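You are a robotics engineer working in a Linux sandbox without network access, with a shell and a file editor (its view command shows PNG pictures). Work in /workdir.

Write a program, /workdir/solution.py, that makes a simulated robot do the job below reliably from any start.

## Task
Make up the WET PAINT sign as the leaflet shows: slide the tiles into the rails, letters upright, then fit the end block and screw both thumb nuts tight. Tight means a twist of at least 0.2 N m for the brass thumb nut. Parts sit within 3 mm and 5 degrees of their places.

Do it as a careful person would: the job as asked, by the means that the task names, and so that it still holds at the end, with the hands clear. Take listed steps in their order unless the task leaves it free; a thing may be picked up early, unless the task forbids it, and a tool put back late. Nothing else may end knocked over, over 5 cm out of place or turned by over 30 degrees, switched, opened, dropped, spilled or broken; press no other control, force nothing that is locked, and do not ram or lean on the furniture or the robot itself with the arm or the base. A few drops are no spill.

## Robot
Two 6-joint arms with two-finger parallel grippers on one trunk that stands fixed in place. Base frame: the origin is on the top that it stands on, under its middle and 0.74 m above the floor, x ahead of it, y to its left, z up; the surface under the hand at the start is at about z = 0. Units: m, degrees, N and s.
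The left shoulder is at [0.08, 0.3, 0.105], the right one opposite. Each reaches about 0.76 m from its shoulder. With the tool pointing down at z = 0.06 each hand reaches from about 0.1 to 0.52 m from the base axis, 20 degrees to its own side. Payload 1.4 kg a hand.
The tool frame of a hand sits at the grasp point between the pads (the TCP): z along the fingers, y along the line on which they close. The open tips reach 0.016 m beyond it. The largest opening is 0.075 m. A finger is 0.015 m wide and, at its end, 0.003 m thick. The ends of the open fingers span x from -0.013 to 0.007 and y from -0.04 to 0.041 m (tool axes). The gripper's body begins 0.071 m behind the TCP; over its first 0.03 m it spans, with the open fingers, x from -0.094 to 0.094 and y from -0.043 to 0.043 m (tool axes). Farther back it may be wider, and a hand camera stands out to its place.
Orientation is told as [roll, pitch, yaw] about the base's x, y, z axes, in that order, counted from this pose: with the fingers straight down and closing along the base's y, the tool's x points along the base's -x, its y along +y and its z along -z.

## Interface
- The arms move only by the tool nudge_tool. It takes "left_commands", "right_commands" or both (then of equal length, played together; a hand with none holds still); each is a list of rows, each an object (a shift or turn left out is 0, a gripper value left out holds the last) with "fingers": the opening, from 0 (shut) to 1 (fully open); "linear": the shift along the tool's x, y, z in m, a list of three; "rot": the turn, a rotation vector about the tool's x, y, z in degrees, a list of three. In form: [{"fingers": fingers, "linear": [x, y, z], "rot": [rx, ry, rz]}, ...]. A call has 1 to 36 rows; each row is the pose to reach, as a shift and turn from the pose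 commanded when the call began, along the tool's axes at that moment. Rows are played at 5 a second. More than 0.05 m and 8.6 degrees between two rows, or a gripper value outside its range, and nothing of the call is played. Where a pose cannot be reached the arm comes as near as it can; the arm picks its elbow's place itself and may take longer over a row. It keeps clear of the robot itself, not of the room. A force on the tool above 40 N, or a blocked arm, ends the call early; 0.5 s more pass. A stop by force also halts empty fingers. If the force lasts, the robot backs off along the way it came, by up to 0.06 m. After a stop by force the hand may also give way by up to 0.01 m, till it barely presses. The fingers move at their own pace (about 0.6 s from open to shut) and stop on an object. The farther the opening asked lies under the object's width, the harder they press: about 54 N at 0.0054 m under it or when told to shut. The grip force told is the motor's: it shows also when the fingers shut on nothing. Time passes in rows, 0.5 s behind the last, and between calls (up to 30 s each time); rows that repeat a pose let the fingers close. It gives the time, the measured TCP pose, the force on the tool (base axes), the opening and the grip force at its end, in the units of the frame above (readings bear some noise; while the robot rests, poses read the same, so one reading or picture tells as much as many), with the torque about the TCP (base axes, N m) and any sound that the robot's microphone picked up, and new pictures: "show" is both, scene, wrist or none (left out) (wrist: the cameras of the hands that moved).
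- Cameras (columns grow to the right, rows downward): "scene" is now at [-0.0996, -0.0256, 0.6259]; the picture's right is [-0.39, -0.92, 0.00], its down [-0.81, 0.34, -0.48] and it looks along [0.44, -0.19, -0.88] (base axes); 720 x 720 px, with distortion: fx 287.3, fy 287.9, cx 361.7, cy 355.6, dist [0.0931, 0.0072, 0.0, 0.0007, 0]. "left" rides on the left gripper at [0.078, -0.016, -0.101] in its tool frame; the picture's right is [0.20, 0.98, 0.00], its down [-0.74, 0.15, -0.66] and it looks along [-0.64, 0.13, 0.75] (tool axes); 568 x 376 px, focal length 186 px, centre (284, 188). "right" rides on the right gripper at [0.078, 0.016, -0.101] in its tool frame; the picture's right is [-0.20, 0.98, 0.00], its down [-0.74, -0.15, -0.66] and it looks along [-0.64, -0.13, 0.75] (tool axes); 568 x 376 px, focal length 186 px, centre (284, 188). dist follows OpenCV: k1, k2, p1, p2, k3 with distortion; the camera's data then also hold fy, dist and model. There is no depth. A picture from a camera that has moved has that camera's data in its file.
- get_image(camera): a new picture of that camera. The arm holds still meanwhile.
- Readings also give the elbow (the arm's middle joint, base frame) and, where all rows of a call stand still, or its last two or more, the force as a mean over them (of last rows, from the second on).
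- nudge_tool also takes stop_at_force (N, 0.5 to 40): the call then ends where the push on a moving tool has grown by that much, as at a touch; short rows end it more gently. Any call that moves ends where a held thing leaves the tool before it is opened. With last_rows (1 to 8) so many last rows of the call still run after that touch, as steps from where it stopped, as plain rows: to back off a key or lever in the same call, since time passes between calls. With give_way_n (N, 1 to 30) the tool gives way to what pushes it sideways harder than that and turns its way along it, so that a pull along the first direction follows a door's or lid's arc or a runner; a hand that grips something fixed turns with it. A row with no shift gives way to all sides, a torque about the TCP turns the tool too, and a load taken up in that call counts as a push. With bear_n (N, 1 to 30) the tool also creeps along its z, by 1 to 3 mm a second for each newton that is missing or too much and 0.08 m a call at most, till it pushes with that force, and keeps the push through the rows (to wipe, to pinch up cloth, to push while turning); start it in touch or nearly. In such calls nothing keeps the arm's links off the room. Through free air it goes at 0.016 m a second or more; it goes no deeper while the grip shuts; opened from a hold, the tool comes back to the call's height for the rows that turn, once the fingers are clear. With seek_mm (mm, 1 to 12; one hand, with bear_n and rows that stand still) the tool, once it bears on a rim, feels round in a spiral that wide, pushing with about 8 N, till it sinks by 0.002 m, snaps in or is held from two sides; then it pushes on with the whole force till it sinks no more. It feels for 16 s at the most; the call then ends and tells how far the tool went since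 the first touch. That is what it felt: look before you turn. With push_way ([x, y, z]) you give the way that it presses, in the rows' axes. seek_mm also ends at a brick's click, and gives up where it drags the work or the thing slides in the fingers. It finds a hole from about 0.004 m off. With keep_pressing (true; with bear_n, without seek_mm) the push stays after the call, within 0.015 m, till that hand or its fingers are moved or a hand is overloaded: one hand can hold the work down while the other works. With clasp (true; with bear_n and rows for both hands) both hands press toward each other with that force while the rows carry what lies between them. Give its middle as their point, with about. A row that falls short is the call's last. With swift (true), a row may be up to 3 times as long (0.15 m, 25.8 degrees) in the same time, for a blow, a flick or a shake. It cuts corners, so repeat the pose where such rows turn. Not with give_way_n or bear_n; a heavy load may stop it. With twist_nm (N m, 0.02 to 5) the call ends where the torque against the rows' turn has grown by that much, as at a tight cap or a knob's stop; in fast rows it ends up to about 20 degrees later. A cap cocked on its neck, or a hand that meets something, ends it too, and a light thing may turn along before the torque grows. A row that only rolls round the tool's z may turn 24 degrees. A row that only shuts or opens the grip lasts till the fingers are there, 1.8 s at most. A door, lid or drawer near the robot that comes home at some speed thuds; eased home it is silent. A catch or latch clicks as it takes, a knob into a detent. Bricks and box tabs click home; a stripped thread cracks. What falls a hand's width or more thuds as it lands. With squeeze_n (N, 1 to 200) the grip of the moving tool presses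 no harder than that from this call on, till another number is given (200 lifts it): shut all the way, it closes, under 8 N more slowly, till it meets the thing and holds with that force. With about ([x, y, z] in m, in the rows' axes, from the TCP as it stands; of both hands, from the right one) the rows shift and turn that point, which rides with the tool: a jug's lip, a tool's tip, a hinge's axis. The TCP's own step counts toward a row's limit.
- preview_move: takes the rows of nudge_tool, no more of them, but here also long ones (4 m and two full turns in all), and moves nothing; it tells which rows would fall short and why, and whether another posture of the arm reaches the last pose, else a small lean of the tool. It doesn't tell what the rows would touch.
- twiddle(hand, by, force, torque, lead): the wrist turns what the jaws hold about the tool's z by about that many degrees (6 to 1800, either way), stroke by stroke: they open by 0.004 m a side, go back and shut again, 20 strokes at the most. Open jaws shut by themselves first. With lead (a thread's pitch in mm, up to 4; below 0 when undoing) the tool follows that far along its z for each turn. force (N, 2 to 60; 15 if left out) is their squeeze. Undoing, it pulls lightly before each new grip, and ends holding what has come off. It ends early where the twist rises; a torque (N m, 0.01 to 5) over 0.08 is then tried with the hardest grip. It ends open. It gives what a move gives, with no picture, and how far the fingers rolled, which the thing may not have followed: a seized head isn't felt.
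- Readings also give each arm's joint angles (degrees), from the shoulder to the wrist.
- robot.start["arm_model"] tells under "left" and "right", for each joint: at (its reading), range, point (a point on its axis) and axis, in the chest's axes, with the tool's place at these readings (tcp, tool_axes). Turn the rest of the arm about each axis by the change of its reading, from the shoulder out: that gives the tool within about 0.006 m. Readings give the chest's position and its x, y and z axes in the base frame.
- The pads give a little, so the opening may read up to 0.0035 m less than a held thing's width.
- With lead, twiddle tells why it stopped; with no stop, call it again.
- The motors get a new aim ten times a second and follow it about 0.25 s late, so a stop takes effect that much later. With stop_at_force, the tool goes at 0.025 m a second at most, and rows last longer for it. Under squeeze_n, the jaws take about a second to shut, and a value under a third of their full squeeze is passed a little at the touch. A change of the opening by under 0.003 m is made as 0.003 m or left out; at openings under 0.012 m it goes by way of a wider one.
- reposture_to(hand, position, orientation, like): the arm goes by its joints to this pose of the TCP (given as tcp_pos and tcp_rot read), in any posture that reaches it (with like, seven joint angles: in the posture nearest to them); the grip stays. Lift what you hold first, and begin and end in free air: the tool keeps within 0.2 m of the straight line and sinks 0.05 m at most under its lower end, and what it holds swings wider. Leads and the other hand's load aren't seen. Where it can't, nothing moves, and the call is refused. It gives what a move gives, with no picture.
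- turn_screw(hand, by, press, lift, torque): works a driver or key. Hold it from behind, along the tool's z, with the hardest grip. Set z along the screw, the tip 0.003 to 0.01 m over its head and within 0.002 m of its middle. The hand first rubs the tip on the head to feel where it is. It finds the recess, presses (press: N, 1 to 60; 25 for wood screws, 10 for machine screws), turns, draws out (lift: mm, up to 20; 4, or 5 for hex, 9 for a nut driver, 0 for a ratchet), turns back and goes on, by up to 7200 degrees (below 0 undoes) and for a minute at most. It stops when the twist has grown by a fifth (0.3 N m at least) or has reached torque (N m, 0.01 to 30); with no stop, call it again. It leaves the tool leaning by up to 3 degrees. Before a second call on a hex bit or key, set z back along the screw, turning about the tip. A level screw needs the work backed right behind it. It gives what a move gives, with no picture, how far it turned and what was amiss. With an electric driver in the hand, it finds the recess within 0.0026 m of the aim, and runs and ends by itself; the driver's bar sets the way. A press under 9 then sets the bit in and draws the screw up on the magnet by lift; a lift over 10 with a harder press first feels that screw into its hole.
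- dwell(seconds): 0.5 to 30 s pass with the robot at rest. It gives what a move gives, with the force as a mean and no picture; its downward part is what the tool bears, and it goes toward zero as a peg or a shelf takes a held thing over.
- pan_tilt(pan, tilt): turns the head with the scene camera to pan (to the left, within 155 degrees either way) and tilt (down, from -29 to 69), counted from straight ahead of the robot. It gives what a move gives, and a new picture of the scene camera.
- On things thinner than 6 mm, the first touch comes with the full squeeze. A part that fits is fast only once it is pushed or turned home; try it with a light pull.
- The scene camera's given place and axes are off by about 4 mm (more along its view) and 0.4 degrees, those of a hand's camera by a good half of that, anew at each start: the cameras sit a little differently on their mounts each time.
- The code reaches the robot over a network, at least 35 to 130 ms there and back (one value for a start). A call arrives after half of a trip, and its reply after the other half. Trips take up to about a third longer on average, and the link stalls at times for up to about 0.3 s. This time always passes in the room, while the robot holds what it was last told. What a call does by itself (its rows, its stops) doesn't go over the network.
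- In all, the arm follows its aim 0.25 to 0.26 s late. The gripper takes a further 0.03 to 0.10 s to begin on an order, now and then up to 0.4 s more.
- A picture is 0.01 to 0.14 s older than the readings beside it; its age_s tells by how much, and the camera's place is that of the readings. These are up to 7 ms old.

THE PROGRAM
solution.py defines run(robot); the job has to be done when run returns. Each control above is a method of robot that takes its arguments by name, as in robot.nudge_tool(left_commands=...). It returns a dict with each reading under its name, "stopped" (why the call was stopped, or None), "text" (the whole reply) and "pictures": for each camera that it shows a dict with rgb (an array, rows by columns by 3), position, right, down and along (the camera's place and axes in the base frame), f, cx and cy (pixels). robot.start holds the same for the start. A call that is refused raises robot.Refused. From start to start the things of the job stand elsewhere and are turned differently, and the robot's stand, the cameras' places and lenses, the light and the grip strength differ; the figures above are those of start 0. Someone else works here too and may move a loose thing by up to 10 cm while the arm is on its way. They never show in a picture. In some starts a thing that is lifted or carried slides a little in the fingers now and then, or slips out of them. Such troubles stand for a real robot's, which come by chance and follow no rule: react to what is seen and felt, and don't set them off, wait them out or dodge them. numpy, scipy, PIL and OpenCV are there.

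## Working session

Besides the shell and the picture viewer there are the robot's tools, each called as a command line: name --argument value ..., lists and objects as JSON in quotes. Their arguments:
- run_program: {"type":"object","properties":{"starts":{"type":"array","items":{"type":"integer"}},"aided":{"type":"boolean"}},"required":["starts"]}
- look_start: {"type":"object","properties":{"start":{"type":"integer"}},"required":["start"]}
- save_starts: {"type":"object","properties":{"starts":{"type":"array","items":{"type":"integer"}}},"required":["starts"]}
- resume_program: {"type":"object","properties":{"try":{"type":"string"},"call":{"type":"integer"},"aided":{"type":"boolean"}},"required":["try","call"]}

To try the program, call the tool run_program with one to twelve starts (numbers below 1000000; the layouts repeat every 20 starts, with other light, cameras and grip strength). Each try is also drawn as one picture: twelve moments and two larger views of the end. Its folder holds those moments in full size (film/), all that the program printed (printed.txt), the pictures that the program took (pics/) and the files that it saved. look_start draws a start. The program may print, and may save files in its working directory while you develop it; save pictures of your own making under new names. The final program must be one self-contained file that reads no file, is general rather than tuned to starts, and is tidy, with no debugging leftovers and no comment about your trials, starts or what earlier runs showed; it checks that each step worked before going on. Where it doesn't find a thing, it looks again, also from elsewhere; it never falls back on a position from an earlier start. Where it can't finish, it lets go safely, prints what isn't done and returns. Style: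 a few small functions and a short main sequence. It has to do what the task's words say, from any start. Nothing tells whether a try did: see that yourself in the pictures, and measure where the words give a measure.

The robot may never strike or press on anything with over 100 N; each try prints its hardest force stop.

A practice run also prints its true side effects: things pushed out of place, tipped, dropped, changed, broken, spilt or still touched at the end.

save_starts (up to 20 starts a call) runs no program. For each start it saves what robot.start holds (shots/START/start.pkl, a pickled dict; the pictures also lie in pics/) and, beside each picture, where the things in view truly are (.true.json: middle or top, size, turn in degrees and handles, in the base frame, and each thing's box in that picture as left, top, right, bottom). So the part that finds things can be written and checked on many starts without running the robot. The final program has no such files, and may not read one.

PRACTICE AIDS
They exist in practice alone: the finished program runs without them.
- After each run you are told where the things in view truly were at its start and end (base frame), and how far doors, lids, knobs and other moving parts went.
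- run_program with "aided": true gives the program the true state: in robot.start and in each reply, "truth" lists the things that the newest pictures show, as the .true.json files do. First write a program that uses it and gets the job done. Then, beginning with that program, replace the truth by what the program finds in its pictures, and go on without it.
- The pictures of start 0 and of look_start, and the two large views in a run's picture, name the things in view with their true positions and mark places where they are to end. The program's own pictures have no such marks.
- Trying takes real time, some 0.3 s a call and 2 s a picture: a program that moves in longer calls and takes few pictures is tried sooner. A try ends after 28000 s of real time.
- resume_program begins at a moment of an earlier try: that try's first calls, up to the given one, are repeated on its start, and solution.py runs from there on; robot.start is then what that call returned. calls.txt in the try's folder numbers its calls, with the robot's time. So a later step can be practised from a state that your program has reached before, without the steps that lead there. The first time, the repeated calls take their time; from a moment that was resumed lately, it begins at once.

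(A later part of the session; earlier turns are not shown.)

```bash
cd /workdir && cat src/g_steps.py
```

```text
# ---------------------------------------------------------------- seeing and handling

MEETING = (0.3, 0, 0.22)


class Hands:
    """Looks for parts, picks them up and passes them on."""

    def __init__(self, robot):
        self.robot, self.bench = robot, Bench()
        self.arms = [Arm(robot, "left"), Arm(robot, "right")]
        self.belief, self.setbacks = Belief(self.arms), 0

    def survey(self):
        for arm in self.arms:
            arm.park()
        reply = self.robot.pan_tilt(pan=(0, -20, 20)[self.setbacks % 3], tilt=62)
        self.bench.survey(View(reply["pictures"]["scene"]))
        self.belief.drop_things()

    def calibrate(self):
        """Finds everything, and learns the errors of both arms afresh from a few views of the board."""
        self.belief = Belief(self.arms)
        self.survey()
        for arm in self.arms:
            x, y = self.bench.board.pose[:2, 3] - arm.base
            swing = min(arm.inward * np.degrees(np.arctan2(y, x)), 45) - 3 * self.setbacks
            for less, radius, height, roll in ((0, 0.25, 0.11, 0), (5, 0.36, 0.09, -45), (40, 0.28, 0.1, 70)):
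                arm.travel(arm.around(swing - less, radius, height, arm.inward * roll), opening=FULL_OPENING)
                self.look(arm, None if less else self.bench.board)
            arm.park()

    def other(self, arm):
        return self.arms[1 - self.arms.index(arm)]

    def loose(self, kind):
        return [part for part in self.bench.loose if part.kind == kind]

    def find(self, kind):
        """The loose part of this kind that is nearest to the board's open end; searches the table if none is known."""
        sweeps = list(itertools.product(self.arms[::-1], ((0, -90), (-40, 90), (-40, -90), (30, 90), (0, 0))))
        while not self.loose(kind):
            if not sweeps:
                raise Trouble(f"no {kind} part is to be found")
            arm, (swing, roll) = sweeps.pop(0)
            if kind in GLYPHS and self.loose("back"):
                self.turn_over(*self.loose("back"))
                self.survey()
            else:
                self.other(arm).park()
                arm.travel(arm.around(swing - 9 * self.setbacks, 0.25, 0.15, roll), opening=FULL_OPENING)
                self.bench.add_seen(self.look(arm))
        return min(self.loose(kind), key=lambda part: norm(part.pose[:3, 3] - self.bench.seat(STUD_X, 0, 0)[:3, 3]))

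    def look(self, arm, wanted=None):
        """Measures the hand, what it holds and the things round it against each other; wanted has to show."""
        view = arm.view()
        near = [thing for thing in self.bench.things if thing is wanted or thing is not arm.held
                and apart(thing, view) < 0.25 + thing.shape.size.max() / 2]
        for part in (arm.held, wanted):
            if part and part.kind == "nut":
                view.heed_glare(part)
        if arm.held:
            self.check_grip(arm, view, near)
        if not any(self.belief.measure(arm, view, near, wanted, effort) for effort in range(3)) and wanted:
            if wanted in self.bench.loose:
                self.bench.loose.remove(wanted)
            raise Trouble(f"the {wanted.kind} is not where it was")
        return view

    def check_grip(self, arm, view, scenery):
        """Measures how the held part sits in the fingers; a nut's small outline tells little of its depth."""
        part = arm.held
        share = 0.125 if part.kind == "nut" else 1
        for doubt, reaches in ((2, (5, 3, 2, 2)), (6, (14, 10, 7, 5, 3, 2, 2))):
            arm.carry()
            fit(view, [part], scenery + [part], independent(EXACT, doubt * spread(1, share, share, 1)), reaches)
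            if view.support([part], scenery + [part]) > LEAST_SUPPORT[part.kind]:
                arm.grip = inv(part.pose) @ arm.pose
                corners = np.array(list(itertools.product((-0.53, 0.53), (-0.52, 0.52), (0, 1)))) * part.shape.size
                view.solids.append((hull_planes(apply(inv(view.pose) @ part.pose, corners)), HAND, HAND))
                return
        arm.carry()
        raise Trouble(f"the {part.kind} sits badly in the hand")

    def pick(self, arm, part, grip, opening):
        planned = part.pose
        arm.travel(arm.leaned(raised(part.pose @ grip, 35 * MM)), opening=opening)
        self.look(arm, part)
        if (abs(twist_between(planned, part.pose)) > spread(20, 20, 20, 20)).any():
            raise Trouble(f"the {part.kind} has been moved")
        arm.line(raised(part.pose @ grip, 15 * MM))
        self.look(arm, part)
        arm.arrive(raised(part.pose @ grip, 12 * MM), spread(1.2, 2, 1, 1))
        arm.arrive(part.pose @ grip, spread(1.2, 1, 1, 1), 4, 6 * MM)
        arm.fingers(0)
        if abs(part.shape.size[:2] - arm.opening).min() > 4 * MM:
            raise Trouble(f"the fingers missed the {part.kind}")
        arm.held, arm.grip, arm.came_from = part, inv(part.pose) @ arm.pose, part.pose
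        arm.rise(15 * MM)

    def set_down(self, arm, spot):
        part = arm.held
        arm.travel(arm.leaned(raised(spot @ arm.grip, 20 * MM)))
        self.look(arm)
        arm.line(raised(spot @ arm.grip, -2 * MM), 4 * MM)
        if part.pose[2, 3] > spot[2, 3] + 6 * MM:
            raise Trouble(f"something is in the way of the {part.kind}")
        part.pose, part.doubt = frame((*part.pose[:2, 3], spot[2, 3]), yaw_of(part.pose)), level(6, 3)
        self.let_go(arm)

    def let_go(self, arm):
        arm.held = None
        arm.fingers(arm.opening + 8 * MM)
        arm.rise(25 * MM)

    def fetch(self, part, places):
        """Gets a part into a hand that can take it to one of the places, given in the board's frame.

        Returns the arm, the grip that was planned and the place.
        """
        for _ in range(3):
            goals = self.bench.board.pose @ places
            arm, grip, opening, goal = plan_move(self.arms, self.bench.things, part, goals, self.setbacks)
            self.pick(arm, part, grip, opening)
            if np.ndim(goal) == 0:
                return arm, grip, places[goal]
            self.set_down(arm, goal)
        raise Trouble(f"the {part.kind} cannot be brought to the board")

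    def turn_over(self, back):
        """Passes a tile that lies face down to the other hand in the air, and lays it down face up."""
        meetings = [[frame(MEETING, roll=roll) @ frame(yaw=turn)] for roll in (-90, 90) for turn in (-90, 90)]
        giver, _, place = self.fetch(back, inv(self.bench.board.pose) @ meetings)
        giver.travel(self.bench.board.pose @ place[0] @ giver.grip)
        taker, tile = self.other(giver), Thing("blank", back.pose @ frame((0, 0, back.shape.size[2]), pitch=180))
        grips, leans = grips_of((0, 180), 0)
        grip = grips[np.argmin(taker.strain(tile.pose @ grips) + leans)]
        spots = free_spots(back, self.bench.things)[:, 1]
        spot = spots[np.argmin(taker.strain(spots @ grip) + norm(spots[:, :3, 3] - MEETING, axis=1))]
        taker.travel(tile.pose @ frame((0, 0, 50 * MM)) @ grip, opening=FULL_OPENING)
        taker.line(tile.pose @ grip)
        taker.settle(tile.pose @ grip, spread(1.5, 1.5, 2, 2))
        taker.held, taker.grip, taker.came_from = tile, grip, spot
        taker.fingers(0)
        giver.held = None
        giver.fingers(FULL_OPENING)
        giver.line(back.pose @ frame((0, 0, 50 * MM)) @ giver.grip)
        giver.park()
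        self.set_down(taker, spot)

    def free_hands(self):
        """Puts back what a hand holds and lifts the hands clear."""
        for arm in self.arms:
            if arm.came_from is None:
                arm.held = None
            if arm.held:
                with contextlib.suppress(Trouble):
                    arm.rise(15 * MM)
                    self.set_down(arm, arm.came_from)
            if arm.held:
                with contextlib.suppress(Trouble):
                    arm.line(raised(arm.pose, arm.came_from[2, 3] - arm.held.pose[2, 3]), 4 * MM)
            if not arm.parked:
                with contextlib.suppress(Trouble):
                    self.let_go(arm)

    def recover(self):
        """Frees the hands and finds everything anew; after several setbacks it also measures the arms again."""
        self.free_hands()
        if self.setbacks == 4:
            self.calibrate()
        else:
            self.survey()

    def persist(self, name, step, *args):
        """Does a step, and after a mishap tries again."""
        for self.setbacks in range(7):
            try:
                if self.setbacks:
                    self.recover()
                return step(*args)
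            except (Trouble, self.robot.Refused) as mishap:
                print(f"{name}: {mishap}")
        raise Trouble(name)


# ---------------------------------------------------------------- the steps of the leaflet

APRON_X, ENTERED_X, FINGER_GAP = 137, 77, 7
PITCH, NUT_CAUGHT, NUT_DOWN = 1.0, STUD_TOP - 6, DECK + BLOCK_HEIGHT
NUT_OPENING, STARTING_TURN = 42 * MM, np.arange(0, 71, 10)
TIGHT, AMPLY_TIGHT = 0.24, 0.33
FEELERS = np.array([(0, 0, 0), (1.7, 0, 0), (-1.7, 0, 0), (0, 1.4, 0), (0, -1.4, 0)]) * MM


def on_board(*places):
    """Poses in the board's frame, from x, y, z (mm) and turn."""
    return np.array([frame(np.array(place[:3]) * MM, *place[3:]) for place in places])


def round_stud(y, height, turns):
    return on_board(*[(STUD_X, y, height, turn) for turn in turns])


def home_x(index):
    return STOP_X + (index + 0.5) * TILE_WIDTH


class SignMaker(Hands):
    def row(self, y):
        return [tile for tile in self.bench.fitted if abs(self.bench.place_of(tile)[1] - y) < 10]

    def shove_row(self, tiles, y, x):
        """Notes that the last of the tiles in a rail has pushed the others on, and how roughly that is known."""
        for tile in tiles[::-1]:
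            x = min(x, self.bench.place_of(tile)[0])
            tile.pose, tile.doubt = self.bench.seat(x, y, DECK), level(4, 2)
            x -= TILE_WIDTH

    def fit_tile(self, letter, y, index):
        """Slides a tile into its rail, far enough to leave room for the next."""
        tile, row = self.find(letter), self.row(y)
        end = max(ENTERED_X, home_x(index) + FINGER_GAP)
        x, side, _, turn = self.bench.place_of(tile)
        if abs(side - y) < 5 and abs(wrap(turn, SYMMETRY.get(letter, 360))) < 10 and 0 < x < APRON_X - 5:
            arm = self.push(row + [tile], y, end)
        else:
            way = on_board((APRON_X, y, DECK + 15), (APRON_X, y, DECK), (end, y, DECK))
            arm, grip, _ = self.fetch(tile, way[None])
            self.slide(arm, grip, y, end)
            self.shove_row(row, y, end + 3 - TILE_WIDTH - FINGER_GAP)
            self.shove_row([tile], y, end + 3)
        self.look(arm, tile)
        x, side, _, turn = self.bench.place_of(tile)
        if x > end + 9 or abs(side - y) > 2.5 or abs(turn) > 5:
            raise Trouble("the tile is not in its rail")
        self.bench.loose.remove(tile)
        self.bench.fitted.append(tile)

    def slide(self, arm, grip, y, end):
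        """Lays the held tile before the rail and slides it in between the loosened fingers."""
        seat = self.bench.seat
        arm.travel(arm.leaned(seat(APRON_X, y, DECK + 30) @ arm.grip))
        self.look(arm, self.bench.board)
        arm.line(seat(APRON_X, y, DECK + 5) @ arm.grip)
        self.look(arm, self.bench.board)
        short = arm.settle(seat(APRON_X, y, DECK + 0.5) @ arm.grip, spread(0.9, 1, 1, 1))
        if (abs(short) > spread(2.5, 2.5, 4, 4)).any():
            raise Trouble("the tile does not come to lie before its rail")
        arm.held = None
        arm.fingers((TILE_WIDTH + 3.5) * MM)
        arm.line(seat(end, y, DECK + 0.5) @ grip, 6 * MM)
        arm.settle(seat(end, y, DECK + 0.5) @ grip, spread(4, 4, 4, 4), 2)
        arm.rise(25 * MM)

    def push(self, tiles, y, x):
        """Pushes the last of the tiles along its rail to x with shut fingers; returns the arm."""
        start, end = self.bench.place_of(tiles[-1])[0] + TILE_WIDTH / 2 + 14, x + TILE_WIDTH / 2 + 2
        way = on_board((start, y, DECK + 20), (start, y, DECK), (end, y, DECK))
        grips, leans = grips_of((90, 270), 5)
        sites = (self.bench.board.pose @ way)[None]
        costs = strains(self.arms, sites, grips) + leans + [[[arm.parked]] for arm in self.arms]
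        arm, _, choice = easiest(self.arms, costs, sites, grips, 0)
        grip = grips[choice]
        arm.travel(self.bench.board.pose @ way[0] @ grip, opening=0)
        self.look(arm, self.bench.board)
        arm.arrive(self.bench.board.pose @ way[1] @ grip, spread(1.5, 1, 1.5, 1.5), 4)
        arm.line(self.bench.board.pose @ way[2] @ grip, 4 * MM)
        arm.settle(self.bench.board.pose @ way[2] @ grip, spread(1.2, 2, 3, 3), 2)
        arm.line(self.bench.seat(end + 10, y, DECK + 25) @ grip)
        self.shove_row(tiles, y, x)
        return arm

    def pack_row(self, y):
        """Pushes a full row up to the fixed block."""
        row, more = self.row(y), 1.5
        for _ in range(3):
            arm = self.push(row, y, home_x(len(row) - 1) - more)
            for index, tile in enumerate(row):
                tile.pose = self.bench.seat(home_x(index), y, DECK)
            self.look(arm, row[-1])
            short = self.bench.place_of(row[-1])[0] - home_x(len(row) - 1)
            if short < 1.3:
                break
            more += min(short, 2.5)
        else:
            raise Trouble("the row does not go home")
        for index, tile in enumerate(row):
            tile.pose = self.bench.seat(home_x(index), y, DECK)
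        self.bench.fix(row)

    def onto_stud(self, arm, place, aside, within):
        """Centres the held part over the stud tips and lowers it 5 mm onto them.

        place is in the board's frame; aside shifts it along the tool's axes, to feel for the hole.
        """
        def goal(height):
            return raised(self.bench.board.pose @ place, height * MM) @ arm.grip @ frame(aside)

        arm.travel(arm.leaned(goal(12)))
        self.look(arm, self.bench.board)
        arm.line(goal(3))
        for _ in range(2):
            self.look(arm, self.bench.board)
            arm.settle(goal(1.5), within, 12)
        arm.settle(goal(-5), within, 5)

    def fit_block(self):
        """Lowers the end block over both studs."""
        block, heights = self.find("block"), (STUD_TOP, STUD_TOP + 5, DECK)
        places = np.array([on_board(*[(STUD_X, 0, z, turn) for z in heights]) for turn in (0, 180)])
        arm, _, place = self.fetch(block, places)
        for aside in FEELERS:
            self.onto_stud(arm, place[0], 0.6 * aside, spread(0.35, 1, 0.7, 0.2))
            if self.bench.place_of(block)[2] < STUD_TOP - 3:
                break
        else:
            raise Trouble("the block does not go onto the studs")
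        arm.came_from = None
        arm.line(raised(self.bench.board.pose @ place[2], 3 * MM) @ arm.grip, 3 * MM)
        self.let_go(arm)
        block.pose, block.doubt = self.bench.board.pose @ place[2], spread(0.5, 3, 1, 0.3)
        self.check_block(arm, block)

    def check_block(self, arm, block):
        """Checks that the block is down; the gap between it and the rails shows as a dark line."""
        bench = self.bench
        bench.board.shape = joined(bench.board, [Thing("shadow", bench.seat(RAIL_END - 0.5, 0, DECK))])
        self.look(arm, block)
        x, y, z, turn = bench.place_of(block)
        if z > DECK + 2.5:
            raise Trouble("the block is not down")
        block.pose = bench.seat(x, y, DECK) @ frame(yaw=turn)
        bench.fix([block])

    def fit_nut(self, y):
        """Screws a nut onto a stud till it is tight, and checks that it is down on the block."""
        started = [nut for nut in self.loose("nut") if norm(self.bench.place_of(nut)[:2] - np.r_[STUD_X, y]) < 10]
        nut = started[0] if started else self.start_nut(y)
        arm = self.tighten(nut, y)
        nut.pose, nut.doubt = self.bench.seat(STUD_X, y, NUT_DOWN), spread(0.5, 2, 0.05, 0.05)
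        self.look(arm, nut)
        if self.bench.place_of(nut)[2] > NUT_DOWN + 2.5:
            raise Trouble("the nut is tight but not down")
        self.bench.fix([nut])

    def start_nut(self, y):
        """Sets a nut on its stud and turns it till the thread catches."""
        nut = self.find("nut")
        places = np.array([round_stud(y, STUD_TOP + 3, turn - STARTING_TURN) for turn in range(0, 360, 30)])
        arm, _, place = self.fetch(nut, places)
        turns, origin = yaw_of(place[0]) - STARTING_TURN, arm.came_from
        for aside in FEELERS:
            self.onto_stud(arm, round_stud(y, STUD_TOP, turns)[0], aside, spread(0.4, 1, 1, 2))
            arm.came_from = None
            arm.follow(self.bench.board.pose @ round_stud(y, STUD_TOP - 8, turns[1:]) @ arm.grip)
            self.look(arm)
            if self.bench.place_of(nut)[2] < STUD_TOP - 3:
                self.let_go(arm)
                return nut
            arm.follow(self.bench.board.pose @ round_stud(y, STUD_TOP - 2, turns[-2::-1]) @ arm.grip)
            arm.came_from = origin
        raise Trouble("the nut does not catch")

    def plan_strokes(self, y):
        """The arm, the grip and the turns of the longest easy stroke round a stud."""
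        arcs = [start - np.linspace(0, span, 13) for span in (198, 160, 120, 80, 50) for start in range(0, 360, 15)]
        ways = [[*round_stud(y, STUD_TOP + 10, arc[:1]), *round_stud(y, NUT_CAUGHT - 3, arc)] for arc in arcs]
        sites = self.bench.board.pose @ np.array(ways)
        grips, leans = grips_of([0], 5.5)
        costs = strains(self.arms, sites, grips) + leans + [[(200 - np.ptp(arc)) / 12] for arc in arcs]
        costs += chance(costs.shape, self.setbacks) + [[[arm.parked]] for arm in self.arms]
        arm, site, grip = easiest(self.arms, costs, sites, grips, NUT_OPENING, margin=(12 - self.setbacks) * MM)
        return arm, grips[grip], arcs[site]

    def tighten(self, nut, y):
        """Turns a nut stroke by stroke, till the wrist has twice felt that it is tight; returns the arm."""
        board, (arm, grip, arc) = self.bench.board, self.plan_strokes(y)
        height, frictions, wrung = np.clip(self.bench.place_of(nut)[2], NUT_DOWN, NUT_CAUGHT), [0.12], []
        arm.travel(board.pose @ round_stud(y, height + 18, arc)[0] @ grip, opening=NUT_OPENING)
        for _ in range(int(3600 / np.ptp(arc))):
            nut.pose, nut.doubt = self.bench.seat(STUD_X, y, height), spread(0.5, 1, 0.05, 0.05)
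            self.look(arm, board)
            if self.turn_nut(arm, board.pose @ round_stud(y, height, arc) @ grip):
                wrung.append(self.wring(arm, np.median(frictions) + AMPLY_TIGHT))
            else:
                frictions.append(arm.twist)
            if sum(twist > np.median(frictions) + TIGHT for twist in wrung) >= 2:
                self.let_go(arm)
                return arm
            turned = wrap(arc[0] - yaw_of(inv(board.pose) @ arm.pose @ inv(grip)) - 100) + 100
            height = max(height - PITCH * turned / 360, NUT_DOWN)
            arm.fingers(NUT_OPENING)
            passed = arc[arc[0] - arc <= max(turned, 0) + 10]
            arm.follow(board.pose @ round_stud(y, height, passed[::-1]) @ grip, turn=6)
        raise Trouble("the nut does not get tight")

    def turn_nut(self, arm, way):
        """Grips the nut and turns it along the way; tells whether it resisted before the end."""
        arm.arrive(way[0], spread(1.2, 1.2, 1.5, 3), 4)
        arm.fingers(0)
        if abs(arm.opening - SHAPES["nut"].size[0]) > 4 * MM:
            raise Trouble("the fingers missed the nut")
        return arm.follow(way[1:], turn=6, twist_nm=0.22)

    def wring(self, arm, enough):
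        """Turns the nut on in small steps, up to a twist, a slip or the wrist's end; returns the highest twist."""
        most = 0
        for _ in range(14):
            if arm.barred:
                raise Trouble("the robot itself is in the way of the turn")
            if arm.inward * arm.joints[5] > arm.limits[5, 1] - np.radians(9):
                break
            arm.play([nudged(arm.aim, np.radians([0, 0, 0, 0, 0, -3]))] * 4)
            most = max(most, arm.twist)
            if most > enough or arm.twist < most - 0.12:
                break
        return most


def run(robot):
    maker = SignMaker(robot)
    try:
        maker.persist("finding the parts", maker.calibrate)
        for word, y in ROWS:
            for index, letter in enumerate(word):
                maker.persist(f"tile {index + 1} of {word}", maker.fit_tile, letter, y, index)
            maker.persist(f"pushing {word} home", maker.pack_row, y)
        maker.persist("the end block", maker.fit_block)
        for y in (STUD_Y, -STUD_Y):
            maker.persist("a thumb nut", maker.fit_nut, y)
        print("The sign is made up.")
    except Trouble as step:
        print(f"Not done: {step} and what follows it.")
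    maker.free_hands()
    for arm in maker.arms:
        with contextlib.suppress(Trouble):
            arm.park()
```

```bash
cd /workdir && sed -n '126,400p' runs/039_start153/out.txt | cut -c1-220
```

```text
== a thumb nut t=864 call [541]
 plan nut [ 187. -235.    0.] right turn -120 lean 0 op 42 6 calls 4
 L88 c547 r [-1.4 -0.5 -0.1  0.   0.  -0.1] board:0.19 >nut:0.79
 L89 c549 r [ 0.6  0.2  0.1 -0.  -0.2  0.1] board:0.17 >nut:0.97
 L90 c557 r [ 0.6  0.8 -0.9 -0.1  0.1  0.1] >board:0.94 held [ 0.1 -1.2 -0.   0.  -0.   0. ] 0.61 @[ 135.8   75.1   49.  -179.4] @[ 135.8   75.1   49.  -179.4]
 L91 c559 r [-0.7  0.4 -0.1  0.1  0.1  0.1] >board:0.94 held [-1.1 -0.8 -0.  -0.  -0.   0. ] 0.66 @[ 136.3   73.8   42.4 -179.2] @[ 136.3   73.8   42.4 -179.2]
 L92 c569 r [ 0.6 -0.9  0.  -0.  -0.1 -0.2] >board:0.93 held [ 0.8  0.5 -0.   0.  -0.   0. ] 0.67 @[137.5  74.7  40.3 179.8] @[137.5  74.7  40.3 179.8]
   settle left [-0.3 -0.5  1.4  0.   0.1  0.1] 5
 L93 c584 r [ 0.7  0.3  0.5  0.1 -0.1 -0. ]  held [-1.4 -0.  -0.   0.  -0.  -0. ] 0.60 @[136.3  74.5  31.5 110.9] @[136.3  74.5  31.5 110.9]
 strokes right lean 0 [195.  -3.]
 L94 c592 r [-0.1 -1.4  0.2 -0.3 -0.1 -0.1] >board:0.84 @[137.   74.   32.3  -0.2]
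   stroke twist 0.09
 L95 c602 r [ 0.3 -0.  -0.2 -0.1  0.1 -0. ] >board:0.81 @[137.4  74.3  32.   -0.1]
   stroke twist 0.13
 L96 c611 r [ 0.2  0.1 -0.3  0.1 -0.1 -0. ] >board:0.81 @[137.4  74.3  31.7  -0.1]
   stroke twist 0.11
 L97 c619 r [-0.4  0.1  0.1 -0.   0.1  0.1] >board:0.82 @[137.5  74.2  31.1  -0.1]
   stroke twist 0.09
 L98 c627 r [ 0.  -0.1  0.  -0.  -0.  -0. ] >board:0.82 @[137.3  74.1  30.4  -0.1]
   stroke twist 0.05
 L99 c635 r [ 0.4  0.2  0.2  0.  -0.1  0. ] >board:0.80 @[137.5  74.4  30.1  -0.1]
   stroke twist 0.06
 L100 c644 r [-0.5 -0.1  0.  -0.   0.1 -0. ] >board:0.79 @[137.4  74.2  29.4  -0.1]
   stroke twist 0.06
 L101 c653 r [ 0.1 -0.   0.1  0.  -0.   0. ] >board:0.79 @[137.4  74.3  28.8  -0.1]
   stroke twist 0.07
 L102 c661 r [ 0.4  0.3 -0.   0.  -0.   0. ] >board:0.79 @[137.4  74.2  28.4  -0.1]
   stroke twist 0.06
 L103 c670 r [-0.4 -0.1 -0.   0.   0.1  0. ] >board:0.80 @[137.3  74.3  27.8  -0.1]
   stroke twist 0.05
 L104 c678 r [ 0.3 -0.2 -0.  -0.  -0.1 -0. ] >board:0.79 @[137.3  74.1  27.2  -0. ]
   stroke twist -0.06
  wring 0.31/0.07
 L105 c691 r [-0.2  0.   0.1  0.   0.  -0.1] >board:0.81 @[137.3  74.3  26.7  -0. ]
   stroke twist -0.1
  wring 0.49/0.07
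 L106 c704 r [-0.1 -0.2 -0.2 -0.1  0.  -0. ] >board:0.78 @[137.5  74.2  26.8   0. ]
   stroke twist -0.15
  wring 0.28/0.07
 L107 c715 r [ 0.2  0.4  0.   0.1 -0.1  0. ] >board:0.76 @[137.3  74.1  26.6  -0. ]
   stroke twist -0.19
  wring 0.27/0.07
 L108 c726 r [-0.3  0.7  0.   0.   0.   0.1] >board:0.78 @[137.4  74.2  26.9   0.1]
   stroke twist -0.21
  wring 0.26/0.07
 L109 c738 r [ 0.1 -0.4  0.1  0.   0.  -0.1] >board:0.79 @[137.3  74.2  26.7  -0. ]
   stroke twist -0.14
  wring 0.26/0.07
 L110 c749 r [ 0.3 -0.4 -0.1  0.  -0.  -0.1] >board:0.79 @[137.4  74.1  26.8   0. ]
   stroke twist -0.1
  wring 0.27/0.07
 L111 c760 r [-0.1 -0.2 -0.3 -0.   0.1  0.1] >board:0.81 @[137.4  74.1  27.    0. ]
   stroke twist -0.08
  wring 0.24/0.07
a thumb nut: the nut does not get tight
 S112 board[350, -93, 0]:0.93 tray:0.70 tray:0.72 nut[261, -408, 4]:0.70 nut[448, -234, 0]:0.00
 plan nut [ 448. -234.    0.] right turn 90 lean 8 op 42 2 calls 6
 L113 c787 r [-0.5  0.5  0.1  0.2  0.2 -0. ] >nut:0.55
   effort 1
 L114 c789 r [ 0.4 -0.4  0.4 -0.   0.2 -0.1] >nut:0.50
a thumb nut: the fingers missed the nut
 S115 board[349, -93, 0]:0.92 tray:0.81 tray:0.66 nut[260, -408, 4]:0.70 nut[447, -236, 0]:0.00
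 plan nut [ 447. -236.    0.] right turn 90 lean 8 op 42 3 calls 6
 L116 c811 r [-0.6 -0.2  0.3  0.1 -0.2  0. ] >nut:0.55
 L117 c813 r [ 0.1  0.3 -0.3 -0.   0.  -0. ] >nut:0.53
   settle left [ 0.3  0.2 -7.4  0.1 -0.  -0. ] 8
   settle left [-2.2  0.5  1.4  0.1 -0.4  0.3] 4
a thumb nut: the fingers missed the nut
 S118 board[349, -93, 0]:0.94 tray:0.78 tray:0.56 nut[260, -408, 4]:0.70 nut[447, -235, 0]:0.00
 plan nut [ 447. -235.    0.] right turn 90 lean 0 op 42 0 calls 6
   effort 1
   effort 2
 L119 c847 r FAIL[ 0.3 -0.1  0.2 -0.1 -0.2  0. ] 
a thumb nut: the nut is not where it was
 S120 board[350, -93, 0]:0.93 tray:0.70 tray:0.57 nut[261, -408, 4]:0.70 nut[447, -235, 0]:0.00
 L121 c856 l [-1.1  4.4  2.3  2.1  0.3  1. ] >board:0.89
 L122 c858 l [ 1.1 -0.2 -0.7  0.5 -0.3 -0.2] 
 L123 c860 l [ 0.9 -0.9  0.2 -0.6 -0.2  0.2] 
 L124 c865 r [-4.6  5.1  0.6  0.5 -2.5 -3.7] >board:0.90
 L125 c867 r [ 1.   3.6 -0.1 -0.1  0.4  0.3] 
 L126 c869 r [ 0.2  0.2  0.8 -0.3 -0.5  0.1] board:0.42
 cal left [0.3 0.5 0.  1.5 0.9 1.3] [ 5.2  4.   1.9  0.4 -0.4 -0.1] lens [ 1.4 -2.5 -3.9  0.2 -0.  -0.3] 0.98
 cal right [ 0.  -0.3 -0.2 -2.3 -0.2  3.3] [-12.3  -1.3   1.5  -0.3   0.2   0. ] lens [ 0.3  1.4 -2.1  0.1  0.1  0.2] 0.86
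 plan nut [ 449. -242.    5.] right turn 150 lean 0 op 34 9 calls 6
   effort 1
   effort 2
 L127 c880 r FAIL[ 0.  -0.1  0.   0.   0.  -0. ] 
a thumb nut: the nut is not where it was
 S128 board[348, -94, 0]:0.92 tray:0.85 tray:0.54 nut[260, -408, 4]:0.70 nut[446, -238, 0]:0.00
 plan nut [ 446. -238.    0.] right turn 180 lean 8 op 34 8 calls 6
   effort 1
   effort 2
 L129 c895 r [ 0.1 -1.2 -1.3  0.4  0.7  0.2] >nut:0.59
   effort 1
 L130 c897 r [-0.3 -0.4  1.  -0.4 -0.1 -0.2] >nut:0.62
   settle left [ 0.3 -1.  -7.6 -0.1  0.6 -0.2] 8
   settle left [ 0.1 -1.2 -7.7  0.1 -0.4 -0.4] 4
a thumb nut: the right hand does not get to its place
 S131 board[349, -93, 0]:0.94 tray:0.88 tray:0.57 nut[260, -408, 4]:0.70 nut[446, -236, 0]:0.00
 plan nut [ 446. -236.    0.] right turn 180 lean 0 op 42 10 calls 6
   effort 1
   effort 2
 L132 c925 r FAIL[ 0.4  1.1  0.3  0.  -0.5  0. ] board:0.30
a thumb nut: the nut is not where it was
Not done: a thumb nut and what follows it.
END t=1643 calls 931 real 1545
```

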